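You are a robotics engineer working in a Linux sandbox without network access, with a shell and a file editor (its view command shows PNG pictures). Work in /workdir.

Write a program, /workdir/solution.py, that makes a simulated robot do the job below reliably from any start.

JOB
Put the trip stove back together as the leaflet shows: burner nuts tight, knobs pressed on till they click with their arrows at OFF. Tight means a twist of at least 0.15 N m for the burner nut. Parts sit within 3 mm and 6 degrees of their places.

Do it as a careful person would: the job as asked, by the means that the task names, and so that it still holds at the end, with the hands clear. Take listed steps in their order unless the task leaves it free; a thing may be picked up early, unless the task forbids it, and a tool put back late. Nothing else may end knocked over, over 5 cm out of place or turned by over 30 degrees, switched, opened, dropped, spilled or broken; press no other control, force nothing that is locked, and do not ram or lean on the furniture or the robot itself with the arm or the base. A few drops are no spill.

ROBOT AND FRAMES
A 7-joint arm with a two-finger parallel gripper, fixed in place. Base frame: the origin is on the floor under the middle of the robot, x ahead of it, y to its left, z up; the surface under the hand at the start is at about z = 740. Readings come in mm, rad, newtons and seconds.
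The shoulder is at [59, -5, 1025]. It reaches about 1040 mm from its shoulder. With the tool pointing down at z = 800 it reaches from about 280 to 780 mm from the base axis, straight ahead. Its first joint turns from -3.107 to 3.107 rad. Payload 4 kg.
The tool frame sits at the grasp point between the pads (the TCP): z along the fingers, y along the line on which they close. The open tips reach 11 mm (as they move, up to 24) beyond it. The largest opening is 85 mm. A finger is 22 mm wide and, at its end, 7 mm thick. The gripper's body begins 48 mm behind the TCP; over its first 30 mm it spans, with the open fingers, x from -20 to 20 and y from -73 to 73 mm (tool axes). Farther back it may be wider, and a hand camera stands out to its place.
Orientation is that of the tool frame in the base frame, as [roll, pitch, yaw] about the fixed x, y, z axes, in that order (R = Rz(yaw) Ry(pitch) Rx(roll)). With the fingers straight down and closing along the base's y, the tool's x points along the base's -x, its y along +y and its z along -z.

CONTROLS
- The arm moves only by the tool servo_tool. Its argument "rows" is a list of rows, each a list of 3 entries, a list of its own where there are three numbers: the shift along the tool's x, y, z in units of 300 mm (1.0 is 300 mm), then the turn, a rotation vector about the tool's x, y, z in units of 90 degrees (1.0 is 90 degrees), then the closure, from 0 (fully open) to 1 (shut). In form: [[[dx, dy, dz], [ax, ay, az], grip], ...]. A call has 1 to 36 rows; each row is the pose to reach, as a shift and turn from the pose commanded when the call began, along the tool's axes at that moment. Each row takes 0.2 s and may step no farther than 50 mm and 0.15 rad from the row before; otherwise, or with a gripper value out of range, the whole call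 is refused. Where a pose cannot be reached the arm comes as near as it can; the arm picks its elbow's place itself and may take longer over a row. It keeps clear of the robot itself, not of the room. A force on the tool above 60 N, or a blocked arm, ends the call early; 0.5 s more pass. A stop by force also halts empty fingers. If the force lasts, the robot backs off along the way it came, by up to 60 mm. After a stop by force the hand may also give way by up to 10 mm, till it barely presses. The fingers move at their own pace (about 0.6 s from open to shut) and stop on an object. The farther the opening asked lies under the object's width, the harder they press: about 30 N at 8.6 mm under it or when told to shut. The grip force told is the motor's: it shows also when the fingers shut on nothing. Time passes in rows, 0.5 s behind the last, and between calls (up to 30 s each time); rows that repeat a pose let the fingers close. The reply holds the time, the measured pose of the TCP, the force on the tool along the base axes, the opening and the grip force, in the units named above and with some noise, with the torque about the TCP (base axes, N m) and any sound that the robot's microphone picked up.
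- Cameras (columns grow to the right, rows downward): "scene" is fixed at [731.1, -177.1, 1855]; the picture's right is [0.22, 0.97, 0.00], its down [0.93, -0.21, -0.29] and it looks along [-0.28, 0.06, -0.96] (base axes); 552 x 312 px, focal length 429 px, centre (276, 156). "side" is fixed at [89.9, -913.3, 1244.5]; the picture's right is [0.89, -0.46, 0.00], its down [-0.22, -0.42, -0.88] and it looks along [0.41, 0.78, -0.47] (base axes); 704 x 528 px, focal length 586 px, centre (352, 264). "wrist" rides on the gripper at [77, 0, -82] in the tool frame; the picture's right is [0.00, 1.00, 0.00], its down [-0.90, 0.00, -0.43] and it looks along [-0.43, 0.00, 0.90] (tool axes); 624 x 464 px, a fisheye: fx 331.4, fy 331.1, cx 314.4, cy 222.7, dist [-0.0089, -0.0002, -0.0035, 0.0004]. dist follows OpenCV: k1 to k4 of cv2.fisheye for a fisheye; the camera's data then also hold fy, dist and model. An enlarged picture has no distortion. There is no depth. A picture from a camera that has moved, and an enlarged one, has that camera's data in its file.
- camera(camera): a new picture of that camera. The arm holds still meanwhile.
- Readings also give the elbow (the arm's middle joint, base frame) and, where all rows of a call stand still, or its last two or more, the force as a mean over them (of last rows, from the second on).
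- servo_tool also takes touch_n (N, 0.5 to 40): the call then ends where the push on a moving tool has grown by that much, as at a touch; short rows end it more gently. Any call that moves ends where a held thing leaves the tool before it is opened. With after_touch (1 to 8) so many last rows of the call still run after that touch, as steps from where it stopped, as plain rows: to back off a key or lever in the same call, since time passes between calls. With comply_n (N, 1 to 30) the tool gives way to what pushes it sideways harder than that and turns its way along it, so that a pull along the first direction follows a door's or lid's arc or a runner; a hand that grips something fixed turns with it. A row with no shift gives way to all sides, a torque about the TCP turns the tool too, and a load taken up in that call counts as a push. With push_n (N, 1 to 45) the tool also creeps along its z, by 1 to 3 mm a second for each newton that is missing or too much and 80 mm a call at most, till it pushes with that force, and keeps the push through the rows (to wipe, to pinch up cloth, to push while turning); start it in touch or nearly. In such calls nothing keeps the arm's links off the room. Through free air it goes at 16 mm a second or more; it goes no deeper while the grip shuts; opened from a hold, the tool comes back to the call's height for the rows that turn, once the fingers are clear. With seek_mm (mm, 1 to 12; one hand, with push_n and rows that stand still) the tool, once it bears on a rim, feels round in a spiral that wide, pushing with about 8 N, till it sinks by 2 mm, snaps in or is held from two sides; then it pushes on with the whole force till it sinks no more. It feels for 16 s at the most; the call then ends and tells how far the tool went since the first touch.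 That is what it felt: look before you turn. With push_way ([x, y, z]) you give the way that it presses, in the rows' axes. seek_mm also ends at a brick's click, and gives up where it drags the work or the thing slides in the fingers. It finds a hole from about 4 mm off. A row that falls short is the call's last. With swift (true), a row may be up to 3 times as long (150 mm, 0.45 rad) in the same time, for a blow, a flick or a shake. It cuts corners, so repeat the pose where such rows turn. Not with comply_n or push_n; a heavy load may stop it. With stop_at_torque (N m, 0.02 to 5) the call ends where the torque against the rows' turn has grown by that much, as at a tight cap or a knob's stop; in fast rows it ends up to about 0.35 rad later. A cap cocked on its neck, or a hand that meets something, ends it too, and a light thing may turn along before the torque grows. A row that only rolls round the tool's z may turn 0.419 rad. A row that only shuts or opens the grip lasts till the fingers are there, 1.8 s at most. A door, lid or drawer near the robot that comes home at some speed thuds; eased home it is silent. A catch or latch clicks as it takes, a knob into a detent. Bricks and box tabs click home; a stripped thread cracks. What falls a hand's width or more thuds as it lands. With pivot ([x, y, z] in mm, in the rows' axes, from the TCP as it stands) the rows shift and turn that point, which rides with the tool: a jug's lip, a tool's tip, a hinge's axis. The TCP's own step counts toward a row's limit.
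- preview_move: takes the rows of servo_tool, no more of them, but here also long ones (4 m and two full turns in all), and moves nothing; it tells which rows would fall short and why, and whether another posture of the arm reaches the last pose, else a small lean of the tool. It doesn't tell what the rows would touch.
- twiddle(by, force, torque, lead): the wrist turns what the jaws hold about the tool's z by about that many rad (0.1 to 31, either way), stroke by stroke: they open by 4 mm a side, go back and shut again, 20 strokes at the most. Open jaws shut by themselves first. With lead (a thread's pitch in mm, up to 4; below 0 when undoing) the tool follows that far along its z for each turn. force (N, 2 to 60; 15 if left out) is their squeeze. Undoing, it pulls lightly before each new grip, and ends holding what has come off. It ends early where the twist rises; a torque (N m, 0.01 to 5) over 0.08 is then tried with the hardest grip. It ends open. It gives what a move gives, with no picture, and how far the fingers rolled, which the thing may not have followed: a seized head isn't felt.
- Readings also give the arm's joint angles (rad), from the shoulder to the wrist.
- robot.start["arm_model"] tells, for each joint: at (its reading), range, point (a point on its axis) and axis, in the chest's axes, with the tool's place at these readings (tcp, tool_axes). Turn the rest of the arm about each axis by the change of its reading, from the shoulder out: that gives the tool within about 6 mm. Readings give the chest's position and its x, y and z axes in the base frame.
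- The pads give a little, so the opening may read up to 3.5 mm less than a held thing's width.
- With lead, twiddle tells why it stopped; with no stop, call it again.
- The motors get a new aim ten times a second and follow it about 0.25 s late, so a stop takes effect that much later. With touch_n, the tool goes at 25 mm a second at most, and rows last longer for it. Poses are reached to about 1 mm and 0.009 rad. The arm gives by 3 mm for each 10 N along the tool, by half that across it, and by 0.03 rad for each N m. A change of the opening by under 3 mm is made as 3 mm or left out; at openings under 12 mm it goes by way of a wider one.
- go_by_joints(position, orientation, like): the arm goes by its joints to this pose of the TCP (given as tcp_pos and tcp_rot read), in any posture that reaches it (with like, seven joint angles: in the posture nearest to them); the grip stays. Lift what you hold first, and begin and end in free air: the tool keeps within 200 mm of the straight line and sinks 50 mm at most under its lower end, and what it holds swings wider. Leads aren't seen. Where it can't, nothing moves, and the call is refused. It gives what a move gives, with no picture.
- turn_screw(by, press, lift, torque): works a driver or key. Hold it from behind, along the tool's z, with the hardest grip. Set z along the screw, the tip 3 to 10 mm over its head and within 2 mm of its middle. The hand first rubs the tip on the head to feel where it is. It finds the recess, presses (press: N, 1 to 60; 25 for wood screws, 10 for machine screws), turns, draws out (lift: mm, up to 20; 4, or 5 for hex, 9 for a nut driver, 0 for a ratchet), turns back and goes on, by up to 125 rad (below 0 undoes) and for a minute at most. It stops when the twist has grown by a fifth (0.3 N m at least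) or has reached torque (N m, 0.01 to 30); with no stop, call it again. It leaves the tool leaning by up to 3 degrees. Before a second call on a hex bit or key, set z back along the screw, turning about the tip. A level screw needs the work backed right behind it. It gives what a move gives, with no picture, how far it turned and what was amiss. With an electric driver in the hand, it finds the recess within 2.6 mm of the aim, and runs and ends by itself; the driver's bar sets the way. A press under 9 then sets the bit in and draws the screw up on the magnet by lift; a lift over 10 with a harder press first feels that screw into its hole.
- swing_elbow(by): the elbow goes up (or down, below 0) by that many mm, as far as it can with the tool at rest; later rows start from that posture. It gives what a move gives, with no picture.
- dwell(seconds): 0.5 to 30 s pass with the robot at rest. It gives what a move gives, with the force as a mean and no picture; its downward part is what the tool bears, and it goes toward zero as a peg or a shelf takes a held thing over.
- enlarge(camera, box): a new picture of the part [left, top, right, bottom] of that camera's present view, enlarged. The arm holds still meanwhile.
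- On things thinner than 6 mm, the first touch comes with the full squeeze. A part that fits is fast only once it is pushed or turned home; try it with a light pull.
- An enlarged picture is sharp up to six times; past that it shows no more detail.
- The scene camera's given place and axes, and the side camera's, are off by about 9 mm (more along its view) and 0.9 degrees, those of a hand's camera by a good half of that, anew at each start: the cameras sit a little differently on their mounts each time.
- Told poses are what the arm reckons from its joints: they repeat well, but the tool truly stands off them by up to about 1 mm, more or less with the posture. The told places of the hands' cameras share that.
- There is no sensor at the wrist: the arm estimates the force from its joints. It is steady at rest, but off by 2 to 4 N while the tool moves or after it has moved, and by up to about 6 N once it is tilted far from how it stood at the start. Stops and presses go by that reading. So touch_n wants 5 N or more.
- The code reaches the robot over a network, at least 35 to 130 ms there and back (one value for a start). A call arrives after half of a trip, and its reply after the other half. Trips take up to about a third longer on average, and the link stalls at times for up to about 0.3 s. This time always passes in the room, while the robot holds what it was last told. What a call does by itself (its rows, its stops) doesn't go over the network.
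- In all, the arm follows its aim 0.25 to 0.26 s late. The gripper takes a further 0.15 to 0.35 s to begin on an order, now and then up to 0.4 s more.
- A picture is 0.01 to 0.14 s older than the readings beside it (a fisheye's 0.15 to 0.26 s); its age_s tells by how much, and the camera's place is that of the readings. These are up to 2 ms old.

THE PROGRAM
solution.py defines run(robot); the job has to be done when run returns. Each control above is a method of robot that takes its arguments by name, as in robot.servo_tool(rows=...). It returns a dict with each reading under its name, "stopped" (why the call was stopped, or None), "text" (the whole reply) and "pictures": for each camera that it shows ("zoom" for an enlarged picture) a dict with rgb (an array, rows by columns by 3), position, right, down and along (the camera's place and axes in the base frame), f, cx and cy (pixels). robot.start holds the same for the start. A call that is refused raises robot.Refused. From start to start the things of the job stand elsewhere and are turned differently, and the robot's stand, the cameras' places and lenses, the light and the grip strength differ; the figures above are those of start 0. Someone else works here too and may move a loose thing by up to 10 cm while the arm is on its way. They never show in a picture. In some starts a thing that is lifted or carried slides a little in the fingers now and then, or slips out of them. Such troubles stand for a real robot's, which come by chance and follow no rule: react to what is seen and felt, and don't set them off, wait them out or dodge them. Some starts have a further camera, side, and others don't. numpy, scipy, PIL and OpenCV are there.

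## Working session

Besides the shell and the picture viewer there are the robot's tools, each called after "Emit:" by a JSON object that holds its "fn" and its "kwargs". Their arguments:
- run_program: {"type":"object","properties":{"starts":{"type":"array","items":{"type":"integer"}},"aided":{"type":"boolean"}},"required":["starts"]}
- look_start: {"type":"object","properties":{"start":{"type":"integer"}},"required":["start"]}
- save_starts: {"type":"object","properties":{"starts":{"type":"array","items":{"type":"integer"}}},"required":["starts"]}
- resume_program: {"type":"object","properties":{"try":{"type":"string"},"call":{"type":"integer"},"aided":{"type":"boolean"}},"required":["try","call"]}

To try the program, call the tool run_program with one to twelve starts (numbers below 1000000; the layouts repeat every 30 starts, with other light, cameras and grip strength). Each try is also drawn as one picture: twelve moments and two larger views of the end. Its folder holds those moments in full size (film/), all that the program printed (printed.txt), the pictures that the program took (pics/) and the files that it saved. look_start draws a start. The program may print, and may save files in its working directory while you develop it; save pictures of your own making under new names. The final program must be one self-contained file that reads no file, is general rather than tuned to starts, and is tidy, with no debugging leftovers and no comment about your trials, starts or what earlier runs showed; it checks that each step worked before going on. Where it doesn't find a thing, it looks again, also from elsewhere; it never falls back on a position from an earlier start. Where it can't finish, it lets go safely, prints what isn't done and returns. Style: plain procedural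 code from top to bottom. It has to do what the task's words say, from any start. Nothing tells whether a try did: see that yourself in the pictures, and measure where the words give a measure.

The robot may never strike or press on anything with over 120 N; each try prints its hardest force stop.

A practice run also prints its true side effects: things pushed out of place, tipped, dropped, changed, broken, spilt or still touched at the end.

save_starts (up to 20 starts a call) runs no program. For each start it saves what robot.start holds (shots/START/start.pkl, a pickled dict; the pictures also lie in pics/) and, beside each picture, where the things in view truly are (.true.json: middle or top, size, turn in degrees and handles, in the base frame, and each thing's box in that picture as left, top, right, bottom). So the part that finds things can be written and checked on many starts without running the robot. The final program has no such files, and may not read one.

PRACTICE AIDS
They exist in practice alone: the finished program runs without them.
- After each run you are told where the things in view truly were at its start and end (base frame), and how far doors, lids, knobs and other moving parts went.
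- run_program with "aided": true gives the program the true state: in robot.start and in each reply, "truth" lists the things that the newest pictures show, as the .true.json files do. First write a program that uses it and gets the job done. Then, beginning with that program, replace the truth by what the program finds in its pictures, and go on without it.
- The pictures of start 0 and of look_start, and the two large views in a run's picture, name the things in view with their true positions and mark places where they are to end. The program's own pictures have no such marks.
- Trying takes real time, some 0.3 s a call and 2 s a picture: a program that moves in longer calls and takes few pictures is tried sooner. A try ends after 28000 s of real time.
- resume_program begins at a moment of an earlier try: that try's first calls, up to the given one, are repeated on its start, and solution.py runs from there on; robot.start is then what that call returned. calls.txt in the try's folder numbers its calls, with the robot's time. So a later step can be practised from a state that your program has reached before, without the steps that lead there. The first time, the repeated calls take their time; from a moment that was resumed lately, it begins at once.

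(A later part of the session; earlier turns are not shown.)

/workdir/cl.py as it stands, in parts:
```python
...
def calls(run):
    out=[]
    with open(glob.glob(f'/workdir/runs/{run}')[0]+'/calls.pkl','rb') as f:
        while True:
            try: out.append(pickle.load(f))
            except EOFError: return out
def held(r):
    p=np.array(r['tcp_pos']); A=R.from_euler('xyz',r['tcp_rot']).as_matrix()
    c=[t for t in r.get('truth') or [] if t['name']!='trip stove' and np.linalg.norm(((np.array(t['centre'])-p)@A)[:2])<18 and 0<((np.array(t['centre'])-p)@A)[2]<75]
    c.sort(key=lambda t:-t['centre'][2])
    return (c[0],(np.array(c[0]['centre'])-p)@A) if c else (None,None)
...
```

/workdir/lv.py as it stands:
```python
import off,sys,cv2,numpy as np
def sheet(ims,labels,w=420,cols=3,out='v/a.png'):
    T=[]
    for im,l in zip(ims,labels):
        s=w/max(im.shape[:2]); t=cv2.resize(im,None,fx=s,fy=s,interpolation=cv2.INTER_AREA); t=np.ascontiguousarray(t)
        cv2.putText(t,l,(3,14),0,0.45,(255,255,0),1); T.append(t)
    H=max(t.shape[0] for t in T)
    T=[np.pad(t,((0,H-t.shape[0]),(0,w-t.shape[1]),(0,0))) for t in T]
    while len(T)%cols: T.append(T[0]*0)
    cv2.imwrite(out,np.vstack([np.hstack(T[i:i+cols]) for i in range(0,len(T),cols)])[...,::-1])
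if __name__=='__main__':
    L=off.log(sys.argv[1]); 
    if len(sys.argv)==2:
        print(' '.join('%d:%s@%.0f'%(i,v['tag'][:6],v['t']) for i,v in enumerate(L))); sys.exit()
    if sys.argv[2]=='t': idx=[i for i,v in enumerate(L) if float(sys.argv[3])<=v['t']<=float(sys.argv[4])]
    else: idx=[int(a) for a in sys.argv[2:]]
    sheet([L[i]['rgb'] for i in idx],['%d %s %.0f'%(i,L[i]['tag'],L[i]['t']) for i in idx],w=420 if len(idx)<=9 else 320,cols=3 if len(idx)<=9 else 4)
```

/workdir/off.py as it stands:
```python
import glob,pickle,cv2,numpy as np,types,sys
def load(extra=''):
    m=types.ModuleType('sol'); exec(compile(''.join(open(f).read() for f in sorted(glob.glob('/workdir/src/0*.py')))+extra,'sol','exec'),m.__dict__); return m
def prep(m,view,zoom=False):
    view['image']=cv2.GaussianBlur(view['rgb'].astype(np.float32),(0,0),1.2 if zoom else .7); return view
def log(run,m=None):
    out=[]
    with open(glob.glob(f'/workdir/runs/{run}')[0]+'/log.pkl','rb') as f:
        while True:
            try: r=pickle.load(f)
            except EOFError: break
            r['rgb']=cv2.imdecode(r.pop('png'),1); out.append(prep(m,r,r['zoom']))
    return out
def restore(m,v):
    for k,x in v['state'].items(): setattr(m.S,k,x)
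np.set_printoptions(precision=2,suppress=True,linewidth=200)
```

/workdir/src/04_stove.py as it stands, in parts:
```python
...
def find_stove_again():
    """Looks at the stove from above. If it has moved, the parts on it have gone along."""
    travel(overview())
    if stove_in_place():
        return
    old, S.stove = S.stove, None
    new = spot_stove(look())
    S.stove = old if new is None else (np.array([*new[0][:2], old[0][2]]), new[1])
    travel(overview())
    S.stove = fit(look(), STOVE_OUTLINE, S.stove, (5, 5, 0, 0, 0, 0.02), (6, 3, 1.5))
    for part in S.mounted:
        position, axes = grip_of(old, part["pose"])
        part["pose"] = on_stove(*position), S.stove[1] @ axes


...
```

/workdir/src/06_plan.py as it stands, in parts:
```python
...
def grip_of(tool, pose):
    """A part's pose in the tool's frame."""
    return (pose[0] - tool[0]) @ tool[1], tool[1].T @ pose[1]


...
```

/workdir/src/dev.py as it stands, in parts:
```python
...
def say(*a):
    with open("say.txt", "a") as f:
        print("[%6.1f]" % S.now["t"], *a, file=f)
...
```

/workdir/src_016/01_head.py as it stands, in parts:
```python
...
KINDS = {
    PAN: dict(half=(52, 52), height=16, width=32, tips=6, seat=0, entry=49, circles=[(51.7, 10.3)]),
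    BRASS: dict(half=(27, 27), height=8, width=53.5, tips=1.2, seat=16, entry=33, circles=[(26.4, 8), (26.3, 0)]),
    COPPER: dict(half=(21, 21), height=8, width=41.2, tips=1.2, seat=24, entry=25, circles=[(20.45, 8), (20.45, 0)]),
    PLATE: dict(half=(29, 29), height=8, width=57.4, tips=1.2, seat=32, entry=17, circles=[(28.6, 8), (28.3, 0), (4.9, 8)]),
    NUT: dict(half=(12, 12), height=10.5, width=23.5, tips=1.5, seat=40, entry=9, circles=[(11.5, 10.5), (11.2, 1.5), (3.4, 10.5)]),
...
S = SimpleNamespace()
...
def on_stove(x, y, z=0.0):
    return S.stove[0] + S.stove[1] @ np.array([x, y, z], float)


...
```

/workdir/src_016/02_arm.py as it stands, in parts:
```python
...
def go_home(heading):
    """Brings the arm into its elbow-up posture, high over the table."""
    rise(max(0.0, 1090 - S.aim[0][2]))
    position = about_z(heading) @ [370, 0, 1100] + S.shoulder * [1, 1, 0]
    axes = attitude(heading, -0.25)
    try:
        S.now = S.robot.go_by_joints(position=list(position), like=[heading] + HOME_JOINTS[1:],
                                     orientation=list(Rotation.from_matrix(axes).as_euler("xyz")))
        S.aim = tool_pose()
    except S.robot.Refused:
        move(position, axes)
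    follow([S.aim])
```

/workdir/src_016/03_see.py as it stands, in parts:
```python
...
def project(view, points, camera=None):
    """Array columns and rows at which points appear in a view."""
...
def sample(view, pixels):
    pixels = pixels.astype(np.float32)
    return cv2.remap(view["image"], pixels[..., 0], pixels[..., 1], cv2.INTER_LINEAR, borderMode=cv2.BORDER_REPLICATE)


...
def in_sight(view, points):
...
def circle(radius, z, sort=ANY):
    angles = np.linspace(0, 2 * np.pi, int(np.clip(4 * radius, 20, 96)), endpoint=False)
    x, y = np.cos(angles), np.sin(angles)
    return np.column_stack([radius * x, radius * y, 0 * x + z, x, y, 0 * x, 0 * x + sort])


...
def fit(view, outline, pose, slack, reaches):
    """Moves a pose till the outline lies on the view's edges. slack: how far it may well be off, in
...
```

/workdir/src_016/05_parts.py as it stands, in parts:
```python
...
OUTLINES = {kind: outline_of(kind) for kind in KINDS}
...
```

Emit:
{"fn": "run_program", "kwargs": {"starts": [11,6], "aided": true}}

```text
start 11: the program ran to its end; ended at 277 s after 155 calls; force stops 0; side effects: none; picture: runs/017_start11/film.png
truly, at the start (base frame, mm): trip stove middle [492.0, -147.0, 792.0], turned -87.0 degrees; drip pan middle [321.0, 185.0, 748.0], turned -72.0 degrees; brass flame ring middle [395.0, 349.0, 744.0], turned -120.0 degrees; copper simmer ring middle [605.0, 359.0, 744.0], turned -123.0 degrees; copper simmer ring middle [300.0, 378.0, 744.0], turned -48.0 degrees; black burner plate middle [306.0, -133.0, 744.0], turned -92.0 degrees; brass flame ring middle [477.0, 253.0, 744.0], turned 7.0 degrees; black burner plate middle [281.0, -355.0, 744.0], turned 171.0 degrees; drip pan middle [466.0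, 155.0, 748.0], turned -90.0 degrees; iron grate bar middle [360.0, -432.0, 779.0], turned -90.0 degrees; iron grate bar middle [360.0, -474.0, 779.0], turned -90.0 degrees; green windscreen middle [521.0, -500.0, 802.0], turned -90.0 degrees; green windscreen middle [475.0, -500.0, 802.0], turned -90.0 degrees; iron grate bar middle [360.0, -516.0, 779.0], turned -90.0 degrees; iron grate bar middle [360.0, -558.0, 779.0], turned -90.0 degrees; green windscreen middle [601.0, -500.0, 802.0], turned -90.0 degrees
truly, at the end (base frame, mm): trip stove middle [492.0, -147.0, 792.0], turned -87.0 degrees; drip pan middle [321.0, 185.0, 748.0], turned -72.0 degrees; brass flame ring middle [395.0, 349.0, 744.0], turned -120.0 degrees; copper simmer ring middle [605.0, 359.0, 744.0], turned -123.0 degrees; copper simmer ring middle [300.0, 378.0, 744.0], turned -48.0 degrees; black burner plate middle [306.0, -133.0, 744.0], turned -92.0 degrees; brass flame ring middle [477.0, 253.0, 744.0], turned 7.0 degrees; black burner plate middle [281.0, -355.0, 744.0], turned 171.0 degrees; drip pan middle [466.0, 155.0, 748.0], turned -90.0 degrees; iron grate bar middle [500.0, 1.0, 826.0], turned -87.0 degrees; iron grate bar middle [360.0, -474.0, 779.0], turned -90.0 degrees; green windscreen middle [602.0, -35.0, 849.0], turned -87.0 degrees; green windscreen middle [494.0, 63.0, 849.0], turned -177.0 degrees; iron grate bar middle [360.0, -516.0, 779.0], turned -90.0 degrees; iron grate bar middle [360.0, -558.0, 779.0], turned -90.0 degrees; green windscreen middle [512.0, -336.0, 849.0], turned -177.0 degrees

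start 6: the program ran to its end; ended at 739 s after 365 calls; force stops 0; side effects: none; picture: runs/017_start6/film.png
truly, at the start (base frame, mm): trip stove middle [527.0, -65.0, 792.0], turned -91.0 degrees; drip pan middle [330.0, 260.0, 748.0], turned -103.0 degrees; brass flame ring middle [627.0, 424.0, 744.0], turned -106.0 degrees; copper simmer ring middle [476.0, 365.0, 744.0], turned 101.0 degrees; copper simmer ring middle [633.0, 223.0, 744.0], turned -172.0 degrees; black burner plate middle [341.0, -48.0, 744.0], turned -81.0 degrees; brass flame ring middle [348.0, 376.0, 744.0], turned 106.0 degrees; black burner plate middle [317.0, -215.0, 744.0], turned 72.0 degrees; drip pan middle [473.0, 249.0, 748.0], turned -90.0 degrees; iron grate bar middle [360.0, -332.0, 779.0], turned -90.0 degrees; iron grate bar middle [360.0, -374.0, 779.0], turned -90.0 degrees; green windscreen middle [521.0, -400.0, 802.0], turned -90.0 degrees; green windscreen middle [475.0, -400.0, 802.0], turned -90.0 degrees; iron grate bar middle [360.0, -416.0, 779.0], turned -90.0 degrees; iron grate bar middle [360.0, -458.0, 779.0], turned -90.0 degrees; green windscreen middle [601.0, -400.0, 802.0], turned -90.0 degrees
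truly, at the end (base frame, mm): trip stove middle [527.0, -65.0, 792.0], turned -91.0 degrees; drip pan middle [330.0, 260.0, 748.0], turned -103.0 degrees; brass flame ring middle [627.0, 424.0, 744.0], turned -106.0 degrees; copper simmer ring middle [476.0, 365.0, 744.0], turned 101.0 degrees; copper simmer ring middle [633.0, 223.0, 744.0], turned -172.0 degrees; black burner plate middle [341.0, -48.0, 744.0], turned -81.0 degrees; brass flame ring middle [348.0, 376.0, 744.0], turned 106.0 degrees; black burner plate middle [317.0, -215.0, 744.0], turned 72.0 degrees; drip pan middle [473.0, 249.0, 748.0], turned -90.0 degrees; iron grate bar middle [545.0, 83.0, 826.0], turned -91.0 degrees; iron grate bar middle [360.0, -374.0, 779.0], turned -90.0 degrees; green windscreen middle [644.0, 39.0, 849.0], turned -91.0 degrees; green windscreen middle [541.0, 142.0, 849.0], turned -1.0 degrees; iron grate bar middle [360.0, -416.0, 779.0], turned -90.0 degrees; iron grate bar middle [360.0, -458.0, 779.0], turned -90.0 degrees; green windscreen middle [592.0, -366.0, 775.0], turned -89.0 degrees
Not done: a windscreen could not be mounted
Not done: a windscreen could not be mounted
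```

```bash
cd /workdir && cut -c1-130 runs/017_start11/say.txt; cut -c1-130 runs/017_start6/say.txt | sed -n '17,45p'; python3 cl.py 017_start6 | cut -c1-400
```

```text
[  26.7] stove [ 490.85 -139.77  795.27] -87.22654535456216 [ 2.23 -0.65  8.53] [ 0.13 -0.41 -0.31]
[  55.8] found {'drip pan': 2, 'brass ring': 2, 'copper ring': 2, 'burner plate': 2, 'burner nut': 2, 'knob': 2, 'grate bar': 4, '
[  66.5] there knob [-0.38  0.39 -1.27] 0.93 0.90
[  68.8] grasp knob short 0.1  lean -0.00 open 49.6
[  70.6] shut 34.0 25.9 [0.4, -0.3, 0.1]
[  76.6] in hand knob [0.18 0.72 0.  ] 0.64 [-0.52  0.71 -0.86] 1.2 0.73 
[  81.5] insert knob (0, 0) gap 1.6 [0.12 0.1 ] [0.3, -0.7, -0.4] 34.0 stopped in row 12: t
[  87.8] arrow 0.6
[  93.0] rib 10.0 [-0.55  0.21 -0.3 ] [0.9, -0.8, 0.2]
[  95.5] press 12 [-0.45  0.31 -0.5 ] [-1.5, 0.4, 11.6] []
[  95.5] HEARD servo_tool : snap
[  97.2] press 24 [-0.55  0.61 -1.5 ] [-5.2, 3.3, 23.0] [': snap']
[ 100.5] arrow -0.1
[ 100.5] there knob [0.69 0.24 0.26] 0.80 0.80
[ 106.3] grasp grate bar short 0.5  lean -0.00 open 26
[ 107.7] shut 9.7 25.6 [0.6, 0.4, 0.9]
[ 122.4] stood gap 4.8 [ 0.45  0.   65.23] [ 1.07 -0.   63.93] 9.7
[ 129.6] insert grate bar (0, 0) gap 0.0 [0.68 0.42] [1.9, 0.1, 8.1] 9.7 
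[ 133.5] there grate bar [-0.07  0.34  0.  ] 1.00 1.00
[ 142.3] room [ -50.73 -127.21  -84.53] 0.0
[ 145.7] grasp windscreen short 0.0  lean -0.00 open 19.5
[ 146.8] shut 3.2 21.9 [4.1, 0.1, 0.9]
[ 162.4] insert windscreen (0, 0) gap -0.4 [-0.11  0.26] [-1.7, 0.9, 8.9] 3.2 
[ 166.3] there windscreen [ 1.53 -1.85  0.  ] 1.00 0.43
[ 174.7] room [-77.13 -34.46] -5.7918943448034526
[ 179.4] grasp windscreen short -0.3  lean -0.00 open 12.5
[ 180.6] shut 3.2 22.0 [4.8, 0.6, -0.1]
[ 195.1] insert windscreen (0, 0) gap 0.1 [ 0.3  -0.53] [0.2, 0.3, 7.6] 2.7 
[ 198.6] there windscreen [-2.02  0.68  0.  ] 1.00 0.44
[ 206.2] room [-43.23] 0.0
[ 209.6] grasp windscreen short 0.1  lean -0.00 open 12.5
[ 210.8] shut 3.2 21.3 [4.6, -0.4, 0.2]
[ 229.3] stood gap 4.7 [-1.    0.   84.91] [-0.54 -0.   83.62] 2.7
[ 241.2] insert windscreen (0, 0) gap 0.0 [ 0.22 -0.64] [1.2, -1.0, 5.6] 2.7 
[ 245.1] there windscreen [-0.5   1.63  0.  ] 1.00 0.52
[ 252.3] room [] 0
[ 255.7] grasp windscreen short -0.6  lean 0.12 open 19.5
[ 257.0] shut 3.2 22.0 [4.7, 1.6, 0.0]
[ 269.8] insert windscreen (0, 0) gap 0.1 [-0.18 -0.09] [-0.6, 1.3, 6.7] 2.7 
[ 273.3] there windscreen [0.82 0.01 0.  ] 1.00 0.52
[ 128.5] stood gap 5.2 [-0.14  0.   63.96] [ 0.22 -0.   64.77] 9.6
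[ 135.8] insert grate bar (0, 0) gap 0.1 [-0.61 -0.16] [-2.3, -0.3, 6.9] 9.6 
[ 139.3] there grate bar [0.27 0.95 0.  ] 0.91 0.98
[ 147.4] room [ -49.17  -84.17 -125.96] 0.0
[ 150.8] grasp windscreen short -1.1  lean -0.00 open 19.5
[ 152.0] shut 2.8 36.1 [2.3, -0.1, 0.9]
[ 168.7] insert windscreen (0, 0) gap 17.9 [0.33 0.44] [-0.9, -1.4, -0.5] 2.8 stopped in row 18: t
[ 184.0] stood gap 4.8 [ 0.17  0.   84.04] [ 1.29 -0.   85.16] 3.2
[ 196.4] insert windscreen (0, 0) gap 0.2 [0.94 0.03] [2.7, 0.7, 5.3] 3.2 
[ 200.8] there windscreen [ 0.27 -1.14  0.  ] 1.00 0.89
[ 211.9] room [-36.04 -77.82] -4.213147553438887
[ 216.7] grasp windscreen short 0.7  lean -0.00 open 12.5
[ 217.8] shut 3.2 36.4 [1.8, -0.2, 0.8]
[ 233.9] insert windscreen (0, 0) gap -0.1 [ 0.73 -0.33] [1.7, -0.8, 5.2] 3.2 
[ 237.5] there windscreen [ 0.12 -2.74  0.  ] 1.00 0.90
[ 246.6] room [-43.96] 0.0
[ 250.0] grasp windscreen short 0.1  lean -0.00 open 12.5
[ 251.2] shut 3.2 36.4 [5.1, -0.5, 1.8]
[ 268.3] stood gap 5.2 [-0.44  0.   84.94] [ 2.63 -0.   80.43] 2.8
[ 274.5] STUCK windscreen None
[ 324.2] room [] 0
[ 327.6] grasp windscreen short 8.5 stopped in row 14: t lean -0.00 open 19.5
[ 333.2] shut 5.6 39.6 [-3.5, 0.7, 7.5]
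[ 350.4] stood gap 5.0 [-0.07  0.   99.75] [ 5.82  0.   85.81] 3.2
[ 363.1] insert windscreen (0, 0) gap 21.2 [-0.18 -1.45] [-0.4, 0.1, -0.4] 3.2 stopped in row 18: t
[ 379.2] stood gap 5.4 [ 5.82  0.   85.81] [10.2   0.   85.05] 3.2
[ 392.2] insert windscreen (0, 0) gap 16.1 [ 0.85 -3.03] [0.3, -0.9, 0.2] 3.2 stopped in row 20: t
[ 404.4] insert windscreen (0, 2) gap 13.1 [-1.24  1.  ] [-1.3, -0.8, 1.4] 3.2 stopped in row 20: t
[ 413.3] insert windscreen (0, -2) gap 33.8 [  0.15 -12.86] [-0.4, -0.9, -0.2] 2.8 stopped in row 15: t
== 017_start6
114 te bar w10.0: 114:[ 0  0 32] t0 h63
128 te bar w9.6: 128:[ 1  0 33] t1 h63
152 screen w2.8: 152:[ 0  0 31] t1 h108 161:[ 0  0 30] t1 h110 169:[ 1  0 30] t1 h112 170:[ 1  1 30] t1 h110 179:[ 1  0 30] t1 h108
183 screen w3.2: 183:[ 1  0 32] t1 h108
218 screen w3.2: 218:[ 0  0 32] t0 h108
333 screen w5.6: 333:[ 0  3 46] t3 h108 334:[ 0  1 47] t1 h110 345:[-1  0 46] t1 h108
350 screen w3.2: 350:[ 1  0 32] t1 h108 363:[-1  1 33] t2 h115 374:[-1  1 32] t1 h110
378 screen w3.2: 378:[ 1  0 32] t1 h108 385:[ 2  1 32] t1 h111 392:[-3  1 31] t7 h128 400:[-3  0 31] t6 h126 404:[-3  0 31] t8 h131 409:[-6  0 29] t11 h139 410:[-8  0 29] t14 h147
```

```bash
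cd /workdir && cat > tc.py <<'EOF'
from cl import *
import sys
run,a,b=sys.argv[1],float(sys.argv[2]),float(sys.argv[3])
for name,k,r in calls(run):
    if a<r['t']<b:
        t,rel=held(r)
        print(r['t'],name[:5],len(k.get('rows',[])),r['tcp_pos'],r['tcp_rot'],r['grip_width'],r['ft_force'],'j7 %.1f'%r['joint angles'][6],'' if t is None else '%s t%d h%d'%(rel,t['tilt'],t['foot_top_z'][1]-t['foot_top_z'][0]),(r['stopped'] or '')[11:50])
EOF
python3 tc.py 017_start6 160 171; python3 tc.py 017_start6 250 300; python3 lv.py 017_start6 t 160 330
```

```text
161.0 servo 36 [539.4, 142.0, 965.4] [-3.129, -0.007, -0.012] 2.8 [-0.6, -1.7, 0.4] j7 -0.4 [ 0.4  0.4 30.4] t1 h110 
162.0 servo 2 [539.4, 142.0, 964.9] [-3.129, -0.005, -0.012] 2.8 [0.0, -1.5, -0.4] j7 -0.4 [ 0.5  0.4 29.9] t1 h109 
162.9 servo 1 [539.8, 142.2, 956.5] [-3.129, -0.005, -0.012] 2.8 [0.3, 0.5, -1.6] j7 -0.4 [ 1.   0.6 30.5] t1 h110 
163.7 servo 1 [539.6, 142.2, 956.8] [-3.129, -0.005, -0.012] 2.8 [0.3, 0.5, -1.5] j7 -0.4 [ 0.2  0.6 30.8] t1 h109 
164.5 servo 1 [540.6, 142.8, 956.2] [-3.129, -0.005, -0.012] 2.8 [-0.1, -0.4, -0.6] j7 -0.4 [ 0.2  0.2 30.2] t1 h109 
168.7 servo 21 [540.9, 142.9, 897.4] [-3.131, -0.01, -0.015] 2.8 [-0.9, -1.4, -0.5] j7 -0.4 [ 0.8  0.2 30.4] t1 h112 row 18: the force on the tool changed b
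170.2 servo 4 [541.0, 142.4, 933.5] [-3.129, 0.0, -0.005] 2.8 [-0.6, 0.1, 0.7] j7 -0.4 [ 1.   0.8 30.5] t1 h110 
251.2 servo 1 [559.5, -400.0, 833.4] [3.136, 0.0, 1.578] 3.2 [5.1, -0.5, 1.8] j7 2.1  
252.4 servo 3 [555.2, -400.3, 860.6] [-3.128, -0.002, 1.584] 3.2 [1.6, 1.1, -0.7] j7 2.1  
259.0 servo 30 [523.9, -57.3, 942.2] [3.138, 0.014, -0.009] 3.2 [-0.6, 0.0, 0.1] j7 0.0  
263.0 servo 17 [523.9, -57.3, 880.6] [3.135, 0.0, -0.01] 3.2 [-1.6, -0.1, 9.4] j7 -0.0  
263.8 servo 1 [523.4, -57.3, 880.7] [3.136, 0.0, -0.01] 3.2 [-0.8, 0.3, 5.4] j7 -0.0  
265.5 servo 1 [523.1, -57.2, 880.4] [3.136, 0.0, -0.01] 10.0 [-0.6, 0.4, 1.4] j7 -0.0  
266.3 servo 1 [522.0, -56.9, 875.8] [3.138, 0.012, -0.011] 10.0 [0.7, 0.0, 2.2] j7 -0.0  
267.5 servo 1 [522.0, -57.0, 875.9] [3.138, 0.012, -0.011] 2.8 [0.7, -0.1, 2.3] j7 -0.0  
268.3 servo 1 [522.0, -57.0, 875.9] [3.138, 0.012, -0.011] 2.8 [0.6, -0.1, 2.5] j7 -0.0  
274.5 servo 27 [636.8, -159.5, 954.4] [-3.135, -0.004, 1.552] 2.8 [-0.3, -0.4, -0.6] j7 1.6  
280.1 servo 25 [556.6, -403.5, 906.2] [-3.14, 0.002, 1.581] 2.8 [0.1, -0.1, -0.6] j7 2.1  
280.9 servo 1 [557.0, -403.3, 901.1] [-3.138, 0.002, 1.581] 2.8 [0.4, 0.1, -0.3] j7 2.1  
281.7 servo 1 [555.7, -403.5, 901.2] [-3.14, 0.003, 1.581] 2.8 [-0.2, 0.9, -0.3] j7 2.1  
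282.5 servo 1 [555.9, -403.3, 901.5] [-3.14, 0.002, 1.581] 2.8 [-0.4, 0.2, 0.0] j7 2.1  
286.3 servo 19 [555.7, -402.5, 848.8] [3.138, 0.012, 1.579] 2.8 [-0.3, 0.4, -1.3] j7 2.0  row 16: the force on the tool changed b
287.5 servo 1 [555.7, -402.7, 848.8] [-3.14, 0.004, 1.579] 26.0 [-0.2, -0.3, 0.9] j7 2.0  
288.5 servo 2 [556.2, -403.7, 932.2] [3.142, 0.004, 1.581] 26.0 [0.1, 0.5, 0.5] j7 2.1  
289.5 servo 2 [556.2, -404.1, 931.7] [-3.14, 0.004, 1.579] 26.0 [0.1, 1.3, 1.0] j7 2.1  
294.9 servo 24 [466.6, -59.3, 1079.7] [-3.133, -0.232, -0.014] 26.0 [-0.6, 1.1, -0.2] j7 0.1  
```

View /workdir/v/a.png

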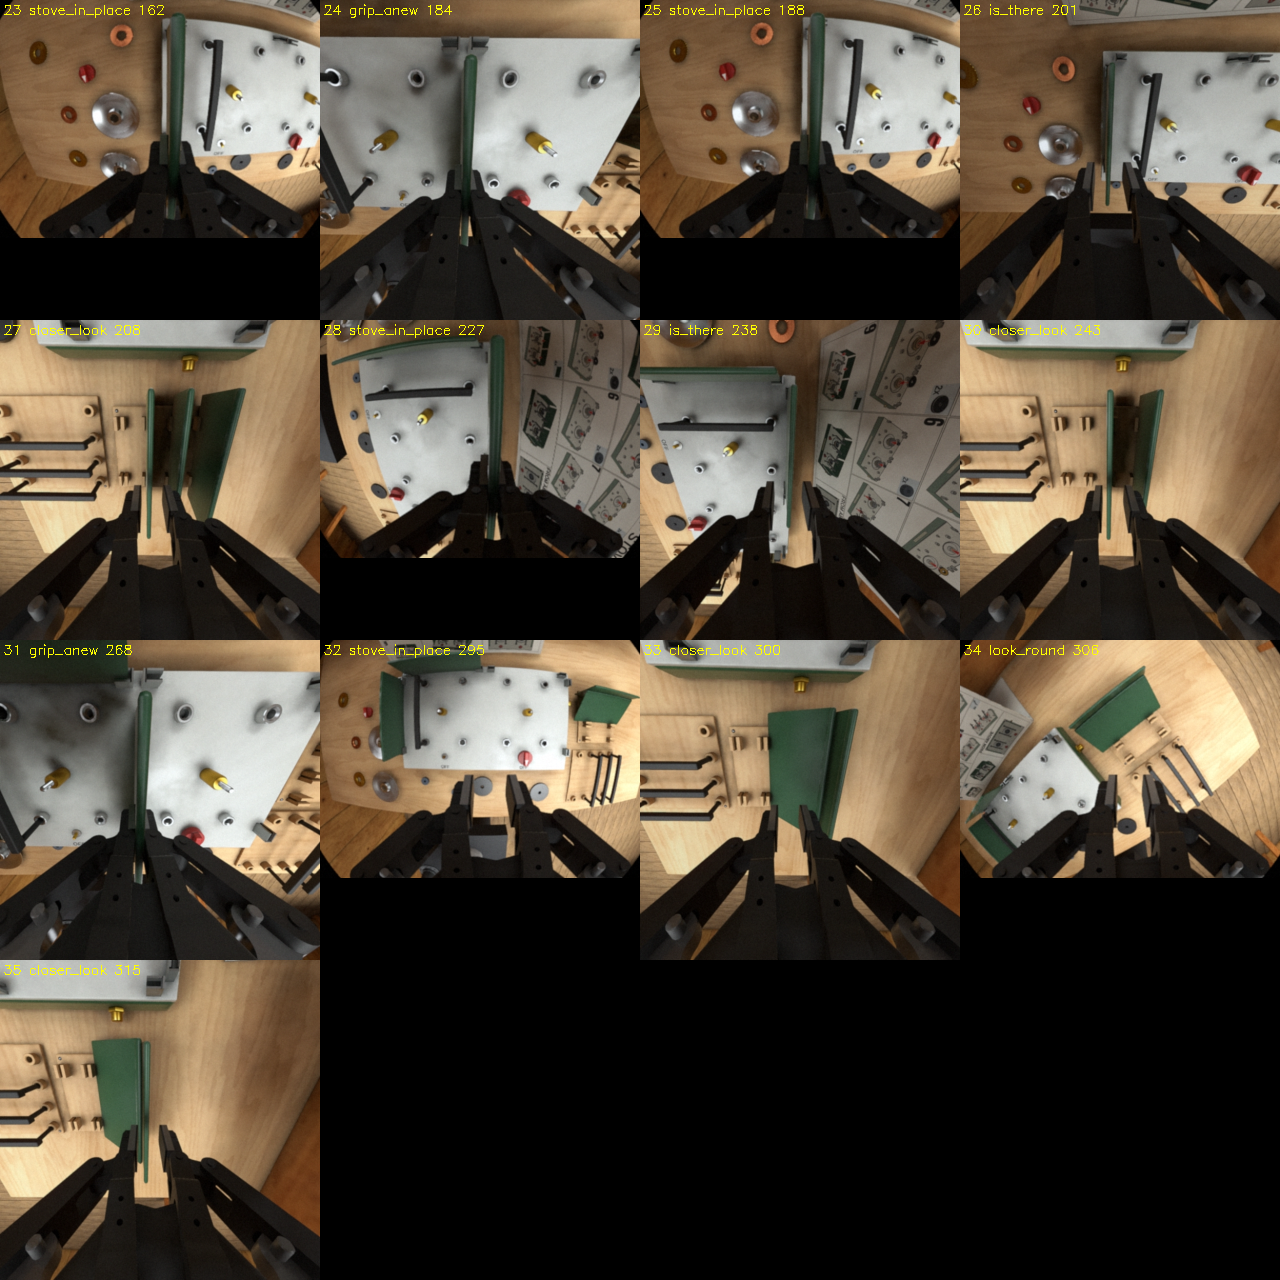

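```bash
cd /workdir && cat > x23.py <<'EOF'
import off,sys,glob,os,numpy as np,cv2
from lv import sheet
M=off.load('\ndef say(*a): pass\n'); S=M.S
def profile_end(view,kind,pose):
    spec=M.KINDS[kind]; L=spec['half'][0]
    xs=np.arange(L-14,L+14,0.1)
    pts=np.array([[[x,y,spec['height']-spec['rounding']] for x in xs] for y in (-0.6,0,0.6)])
    c=np.log(M.sample(view,M.project(view,pose[0]+pts@pose[1].T)).mean(0)+10)
    return xs-L,c
ims=[];lab=[]
for run in sorted(sum([glob.glob('runs/'+a) for a in sys.argv[1:]],[])):
    run=os.path.basename(run); out=[]
    for v in off.log(run):
        if v['tag'] in('measure_grip','grip_anew') and v['opening']<12:
            off.restore(M,v); kind=M.BAR if v['opening']>8 else M.SCREEN
            p,A=v['tool']; spec=M.KINDS[kind]
            tr=[t for t in v['truth'] if ('bar' if kind==M.BAR else 'screen') in t['name'] and np.linalg.norm(((np.array(t['centre'])-p)@A)[:2])<18]
            if not tr: continue
            rel=(np.array(tr[0]['centre'])-p)@A
            ax=A@M.FLIP; foot=v['at']-ax[:,2]*spec['height']
            pose=(foot,ax)
            front=M.OUTLINES[kind][M.OUTLINES[kind][:,0]>24]
            f=M.fit(v,front,pose,(2,1,0,0,0,0.01),(2.0,1.0))
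            d=M.grip_of(pose,f)[0]; g=M.grip_of(v['tool'],f)[0]
            out.append('%s d%.1f,%.1f x%.1f(%.1f)'%(kind[:1],d[0],d[1],g[0],rel[0]))
            if kind==M.SCREEN or len(ims)<3:
                px=M.project(v,f[0]+front[:,:3]@f[1].T); e=M.project(v,f[0]+np.array([spec['half'][0],0,spec['height']-spec['rounding']])@f[1].T).astype(int)
                im=v['rgb'].copy(); r=70
                im=np.pad(im,((r,r),(r,r),(0,0)))[e[1]:e[1]+2*r,e[0]:e[0]+2*r]; im=cv2.resize(im,None,fx=2,fy=2,interpolation=cv2.INTER_CUBIC)
                for q in px: cv2.circle(im,tuple(((q-e+r+0.25)*2).round().astype(int).tolist()),1,(255,0,0),-1)
                ims.append(im); lab.append(run[4:]+' '+out[-1][2:])
    print(run,' | '.join(out))
sheet(ims[:24],lab[:24],w=210,cols=6)
EOF
python3 x23.py '016*' '017*'
```

```text
016_start1 g d-0.0,-0.2 x0.6(0.7) | g d1.3,0.5 x1.9(1.9) | g d0.6,0.5 x0.9(-0.3) | g d0.5,0.5 x0.4(0.3) | w d-0.4,-0.6 x-0.1(-0.5)
016_start10 g d0.6,-0.5 x0.2(-0.3) | g d0.8,-0.5 x0.3(-0.6) | g d0.2,-0.2 x0.5(-0.2) | g d0.4,-0.3 x0.3(-1.2) | w d0.4,1.2 x-0.2(-0.9) | w d1.4,0.5 x0.7(0.1)
016_start11 g d0.2,-0.2 x0.1(0.4) | g d1.2,-0.2 x0.5(0.9) | g d-0.1,-0.1 x-0.3(0.2) | g d0.6,-0.1 x0.9(1.5) | w d1.2,0.1 x0.2(0.9)
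016_start13 g d0.0,-0.3 x0.2(-0.5) | g d0.9,-0.4 x1.0(0.4) | g d0.3,0.1 x0.4(-0.3) | w d-0.4,-1.5 x-0.7(-1.1)
016_start3 g d1.1,0.0 x1.3(1.0) | g d0.4,-0.1 x-0.1(-0.5) | g d1.0,0.2 x0.8(1.2) | g d-0.0,0.0 x-0.4(-0.3) | w d-1.1,-0.9 x-0.6(-0.3)
016_start4 g d0.2,0.9 x0.7(0.2) | g d0.3,0.6 x0.9(0.8) | g d0.5,1.1 x0.8(0.2) | g d0.0,0.5 x0.2(0.1) | w d-0.4,0.4 x0.5(0.0)
016_start6 g d0.4,0.6 x1.2(1.6) | g d0.2,0.3 x1.2(1.6) | g d0.1,-0.0 x0.2(1.0) | g d0.5,0.3 x0.6(1.2) | w d-0.8,-0.2 x0.2(0.1)
016_start7 g d0.1,-0.1 x0.3(-0.1) | g d1.1,0.6 x1.8(1.5) | g d0.1,0.1 x-0.0(-0.3) | g d-0.3,0.3 x-0.4(-0.4) | w d1.0,0.8 x-0.2(-0.3)
016_start8 g d1.2,1.1 x1.3(0.6) | g d1.6,0.7 x1.5(0.4) | g d0.9,0.9 x1.2(0.5) | g d1.1,0.9 x1.7(1.1) | w d0.1,0.3 x0.4(-0.5)
016_start9 g d1.2,0.5 x0.8(-0.0) | g d0.6,0.3 x0.0(0.9) | g d0.7,-0.1 x0.1(-0.4) | g d1.4,0.4 x1.5(0.3) | w d-0.9,-0.2 x-0.1(-0.5)
017_start11 g d0.0,0.4 x0.7(1.0)
017_start6 g d0.5,0.2 x0.8(0.8) | w d1.6,-0.3 x0.5(1.3) | w d-0.2,-3.8 x-2.5(0.7) | w d0.5,-1.9 x6.3(1.0)
```

View /workdir/v/a.png

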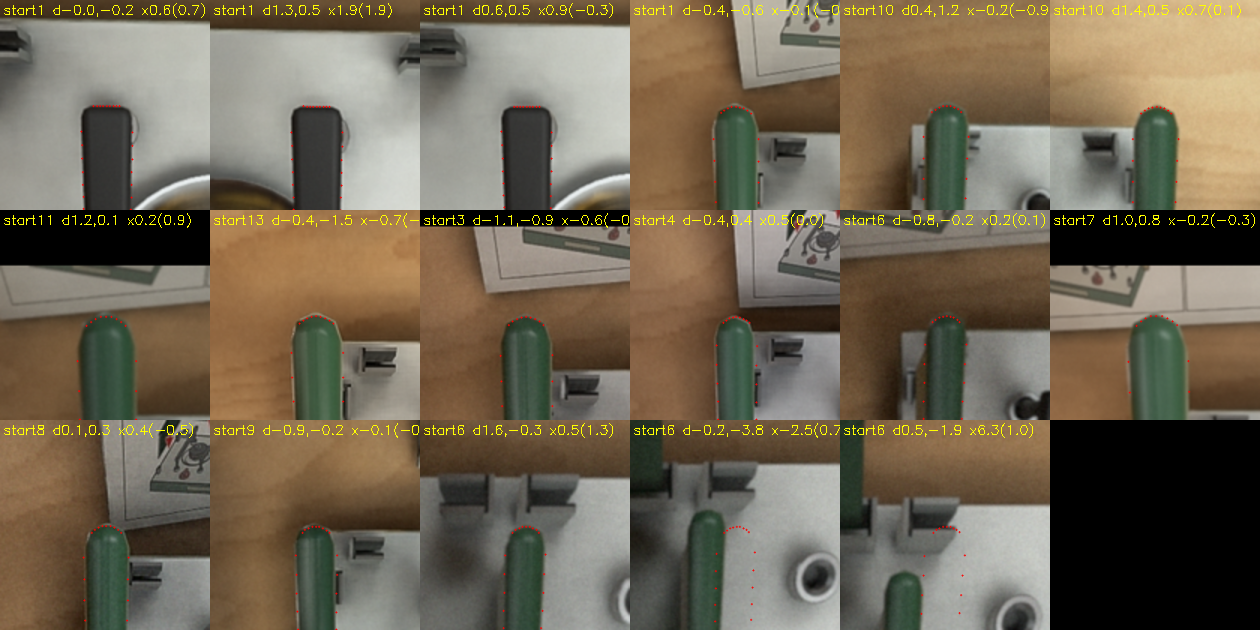

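```bash
cd /workdir && cat > x24.py <<'EOF'
import off,numpy as np,cv2
from lv import sheet
M=off.load('\ndef say(*a): pass\n'); S=M.S
c=[]
for run in ('016_start10','016_start9','017_start11'):
  for v in off.log(run):
    off.restore(M,v)
    if S.stove is None or any(p['kind']==M.SCREEN for p in S.mounted) or v['opening']<8: continue
    for x,y in ((-200.5,-79),(200.5,-79),(-200.5,100),(200.5,100),(-188,112.4),(188,112.4),(8,112.4)):
        P=M.on_stove(x,y,20)
        if M.in_sight(v,P[None])[0]:
            eye=v['camera'][0]; d=np.linalg.norm(eye-P); sc=v['f']/d
            c.append((sc,np.degrees(np.arccos((eye-P)[2]/d)),M.project(v,P),v['rgb'],(x,y)))
c.sort(key=lambda a:-a[0]); c=[a for a in c if a[1]<22][:4]+[a for a in c if a[1]>=22][:4]
ims=[]
for sc,an,px,im,xy in c:
    r=int(sc*17); e=px.astype(int); ims.append(cv2.resize(np.pad(im,((r,r),(r,r),(0,0)))[e[1]:e[1]+2*r,e[0]:e[0]+2*r],(300,300),interpolation=cv2.INTER_CUBIC))
sheet(ims,['%.1f %.0f %s'%(a[0],a[1],a[4]) for a in c],w=300,cols=4)
EOF
python3 x24.py
```

```text
(no output)
```

View /workdir/v/a.png

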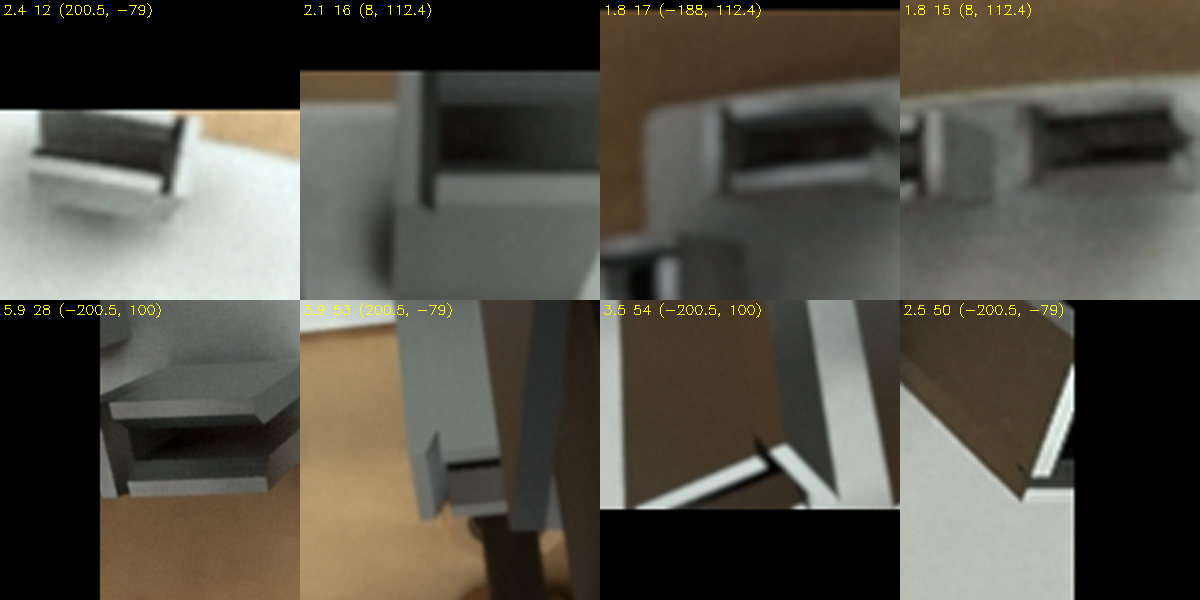

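```bash
cd /workdir && python3 tc.py 017_start11 76 107 | cut -c1-150; python3 - <<'EOF'
from cl import *
import collections
c=collections.Counter()
import glob,os,re
for run in glob.glob('runs/01[67]*'):
  for n,k,r in calls(os.path.basename(run)):
    c[(n,tuple(sorted(set(k)-{'rows','position','orientation','like'})),re.sub(r'[\d.]+','N',r['stopped'] or ''))]+=1
for a,b in c.items(): print(b,a)
for n,k,r in calls('017_start11'):
    if 'push_n' in k: print(r['text'].split('1.0]]')[-1])
EOF
```

```text
76.6 servo 27 [407.5, -239.9, 871.1] [3.136, 0.004, 1.454] 34.0 [0.8, 1.1, -0.7] j7 1.8  
77.7 servo 1 [407.8, -240.2, 863.5] [3.136, 0.004, 1.454] 34.0 [-1.3, 1.0, 0.3] j7 1.8  
78.5 servo 1 [405.6, -239.4, 862.1] [3.136, 0.004, 1.454] 34.0 [0.3, 0.3, -0.1] j7 1.8  
81.5 servo 12 [405.6, -239.2, 822.8] [3.136, 0.004, 1.454] 34.0 [0.3, -0.7, -0.4] j7 1.8  row 12: the force on the tool changed b
82.7 servo 1 [406.0, -239.4, 822.8] [3.136, 0.004, 1.454] 44.0 [2.2, -0.4, -0.2] j7 1.8  
83.7 servo 2 [405.7, -239.2, 882.3] [3.135, 0.005, 1.454] 43.5 [2.1, -0.2, -1.9] j7 1.8  
84.6 servo 2 [405.6, -239.1, 881.5] [3.136, 0.003, 1.454] 43.5 [2.1, 0.2, -1.0] j7 1.8  
87.8 servo 13 [405.6, -239.0, 865.6] [-3.14, 0.002, 0.049] 21.6 [1.9, 1.3, -1.1] j7 0.7  
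88.7 servo 1 [406.0, -239.1, 854.1] [-3.14, 0.002, 0.058] 21.6 [2.5, -0.8, -1.9] j7 0.7  
89.5 servo 1 [406.0, -239.3, 854.2] [-3.14, 0.002, 0.058] 21.6 [2.5, -0.8, -1.9] j7 0.7  
90.2 servo 1 [405.5, -239.2, 854.3] [-3.142, 0.0, 0.058] 21.6 [3.5, 0.8, -1.8] j7 0.7  
91.8 servo 5 [405.3, -239.1, 835.9] [-3.14, 0.002, 0.058] 21.6 [2.1, -0.8, 0.0] j7 0.7  
93.0 servo 1 [405.0, -238.8, 835.8] [-3.14, 0.002, 0.058] 10.0 [0.9, -0.8, 0.2] j7 0.7  
93.7 servo 1 [405.0, -238.8, 835.9] [-3.14, 0.002, 0.049] 10.0 [1.5, -1.2, -1.2] j7 0.7  
95.5 servo 6 [405.1, -238.7, 835.6] [3.141, 0.002, 0.049] 10.0 [-1.5, 0.4, 11.6] j7 0.7  
97.2 servo 6 [405.0, -238.4, 834.6] [-3.14, 0.0, 0.049] 10.0 [-5.2, 3.3, 23.0] j7 0.7  
98.8 servo 1 [405.0, -238.3, 834.6] [-3.138, 0.002, 0.049] 21.9 [-0.4, -1.1, -0.1] j7 0.7  
99.6 servo 1 [405.6, -238.9, 858.5] [-3.14, 0.0, 0.049] 21.9 [1.5, -1.7, 0.3] j7 0.7  
100.5 servo 2 [405.6, -238.6, 857.9] [-3.138, 0.002, 0.049] 21.9 [1.3, -0.8, 0.3] j7 0.7  
103.0 servo 8 [358.9, -432.8, 878.0] [3.141, 0.002, 0.011] 25.9 [1.1, 0.6, 0.0] j7 1.0  
104.2 servo 1 [359.0, -432.5, 844.3] [3.141, 0.002, 0.009] 25.9 [-0.1, -0.2, -0.9] j7 1.0 [ 1.1 -0.5 65.3] t0 h63 
106.3 servo 8 [359.1, -432.5, 813.6] [-3.142, 0.0, 0.0] 25.9 [1.0, 0.3, 0.6] j7 1.0 [ 0.9 -0.5 34.6] t0 h63 
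4589 ('servo_tool', (), '')
12 ('go_by_joints', (), '')
359 ('servo_tool', ('touch_n',), '')
297 ('servo_tool', ('touch_n',), "stopped in row N: the force on the tool changed by as much as was asked; the commanded pose now lies on the row's line, as far along as the tool got")
11 ('servo_tool', ('push_n', 'seek_mm'), '')
150 ('servo_tool', ('stop_at_torque',), '')
25 ('servo_tool', ('stop_at_torque',), 'stopped in row N: the torque grew by the amount asked; the commanded pose is now the measured one')
18 ('twiddle', ('by', 'force', 'lead', 'torque'), 'the twist at the wrist rose to the torque asked for')
25 ('twiddle', ('by', 'force', 'lead', 'torque'), '')
64 ('servo_tool', ('push_n',), '')
9 ('servo_tool', ('push_n', 'seek_mm'), 'stopped in row N: it sank and bears again, or is held from two sides; the commanded pose is now the measured one')
6 ('servo_tool', (), 'stopped in row N: the held thing left the tool; the commanded pose is now the measured one')
2 ('twiddle', ('by', 'force', 'lead', 'torque'), 'it turns too hard, or the strokes slip, at about N N m')


heard: snap
```

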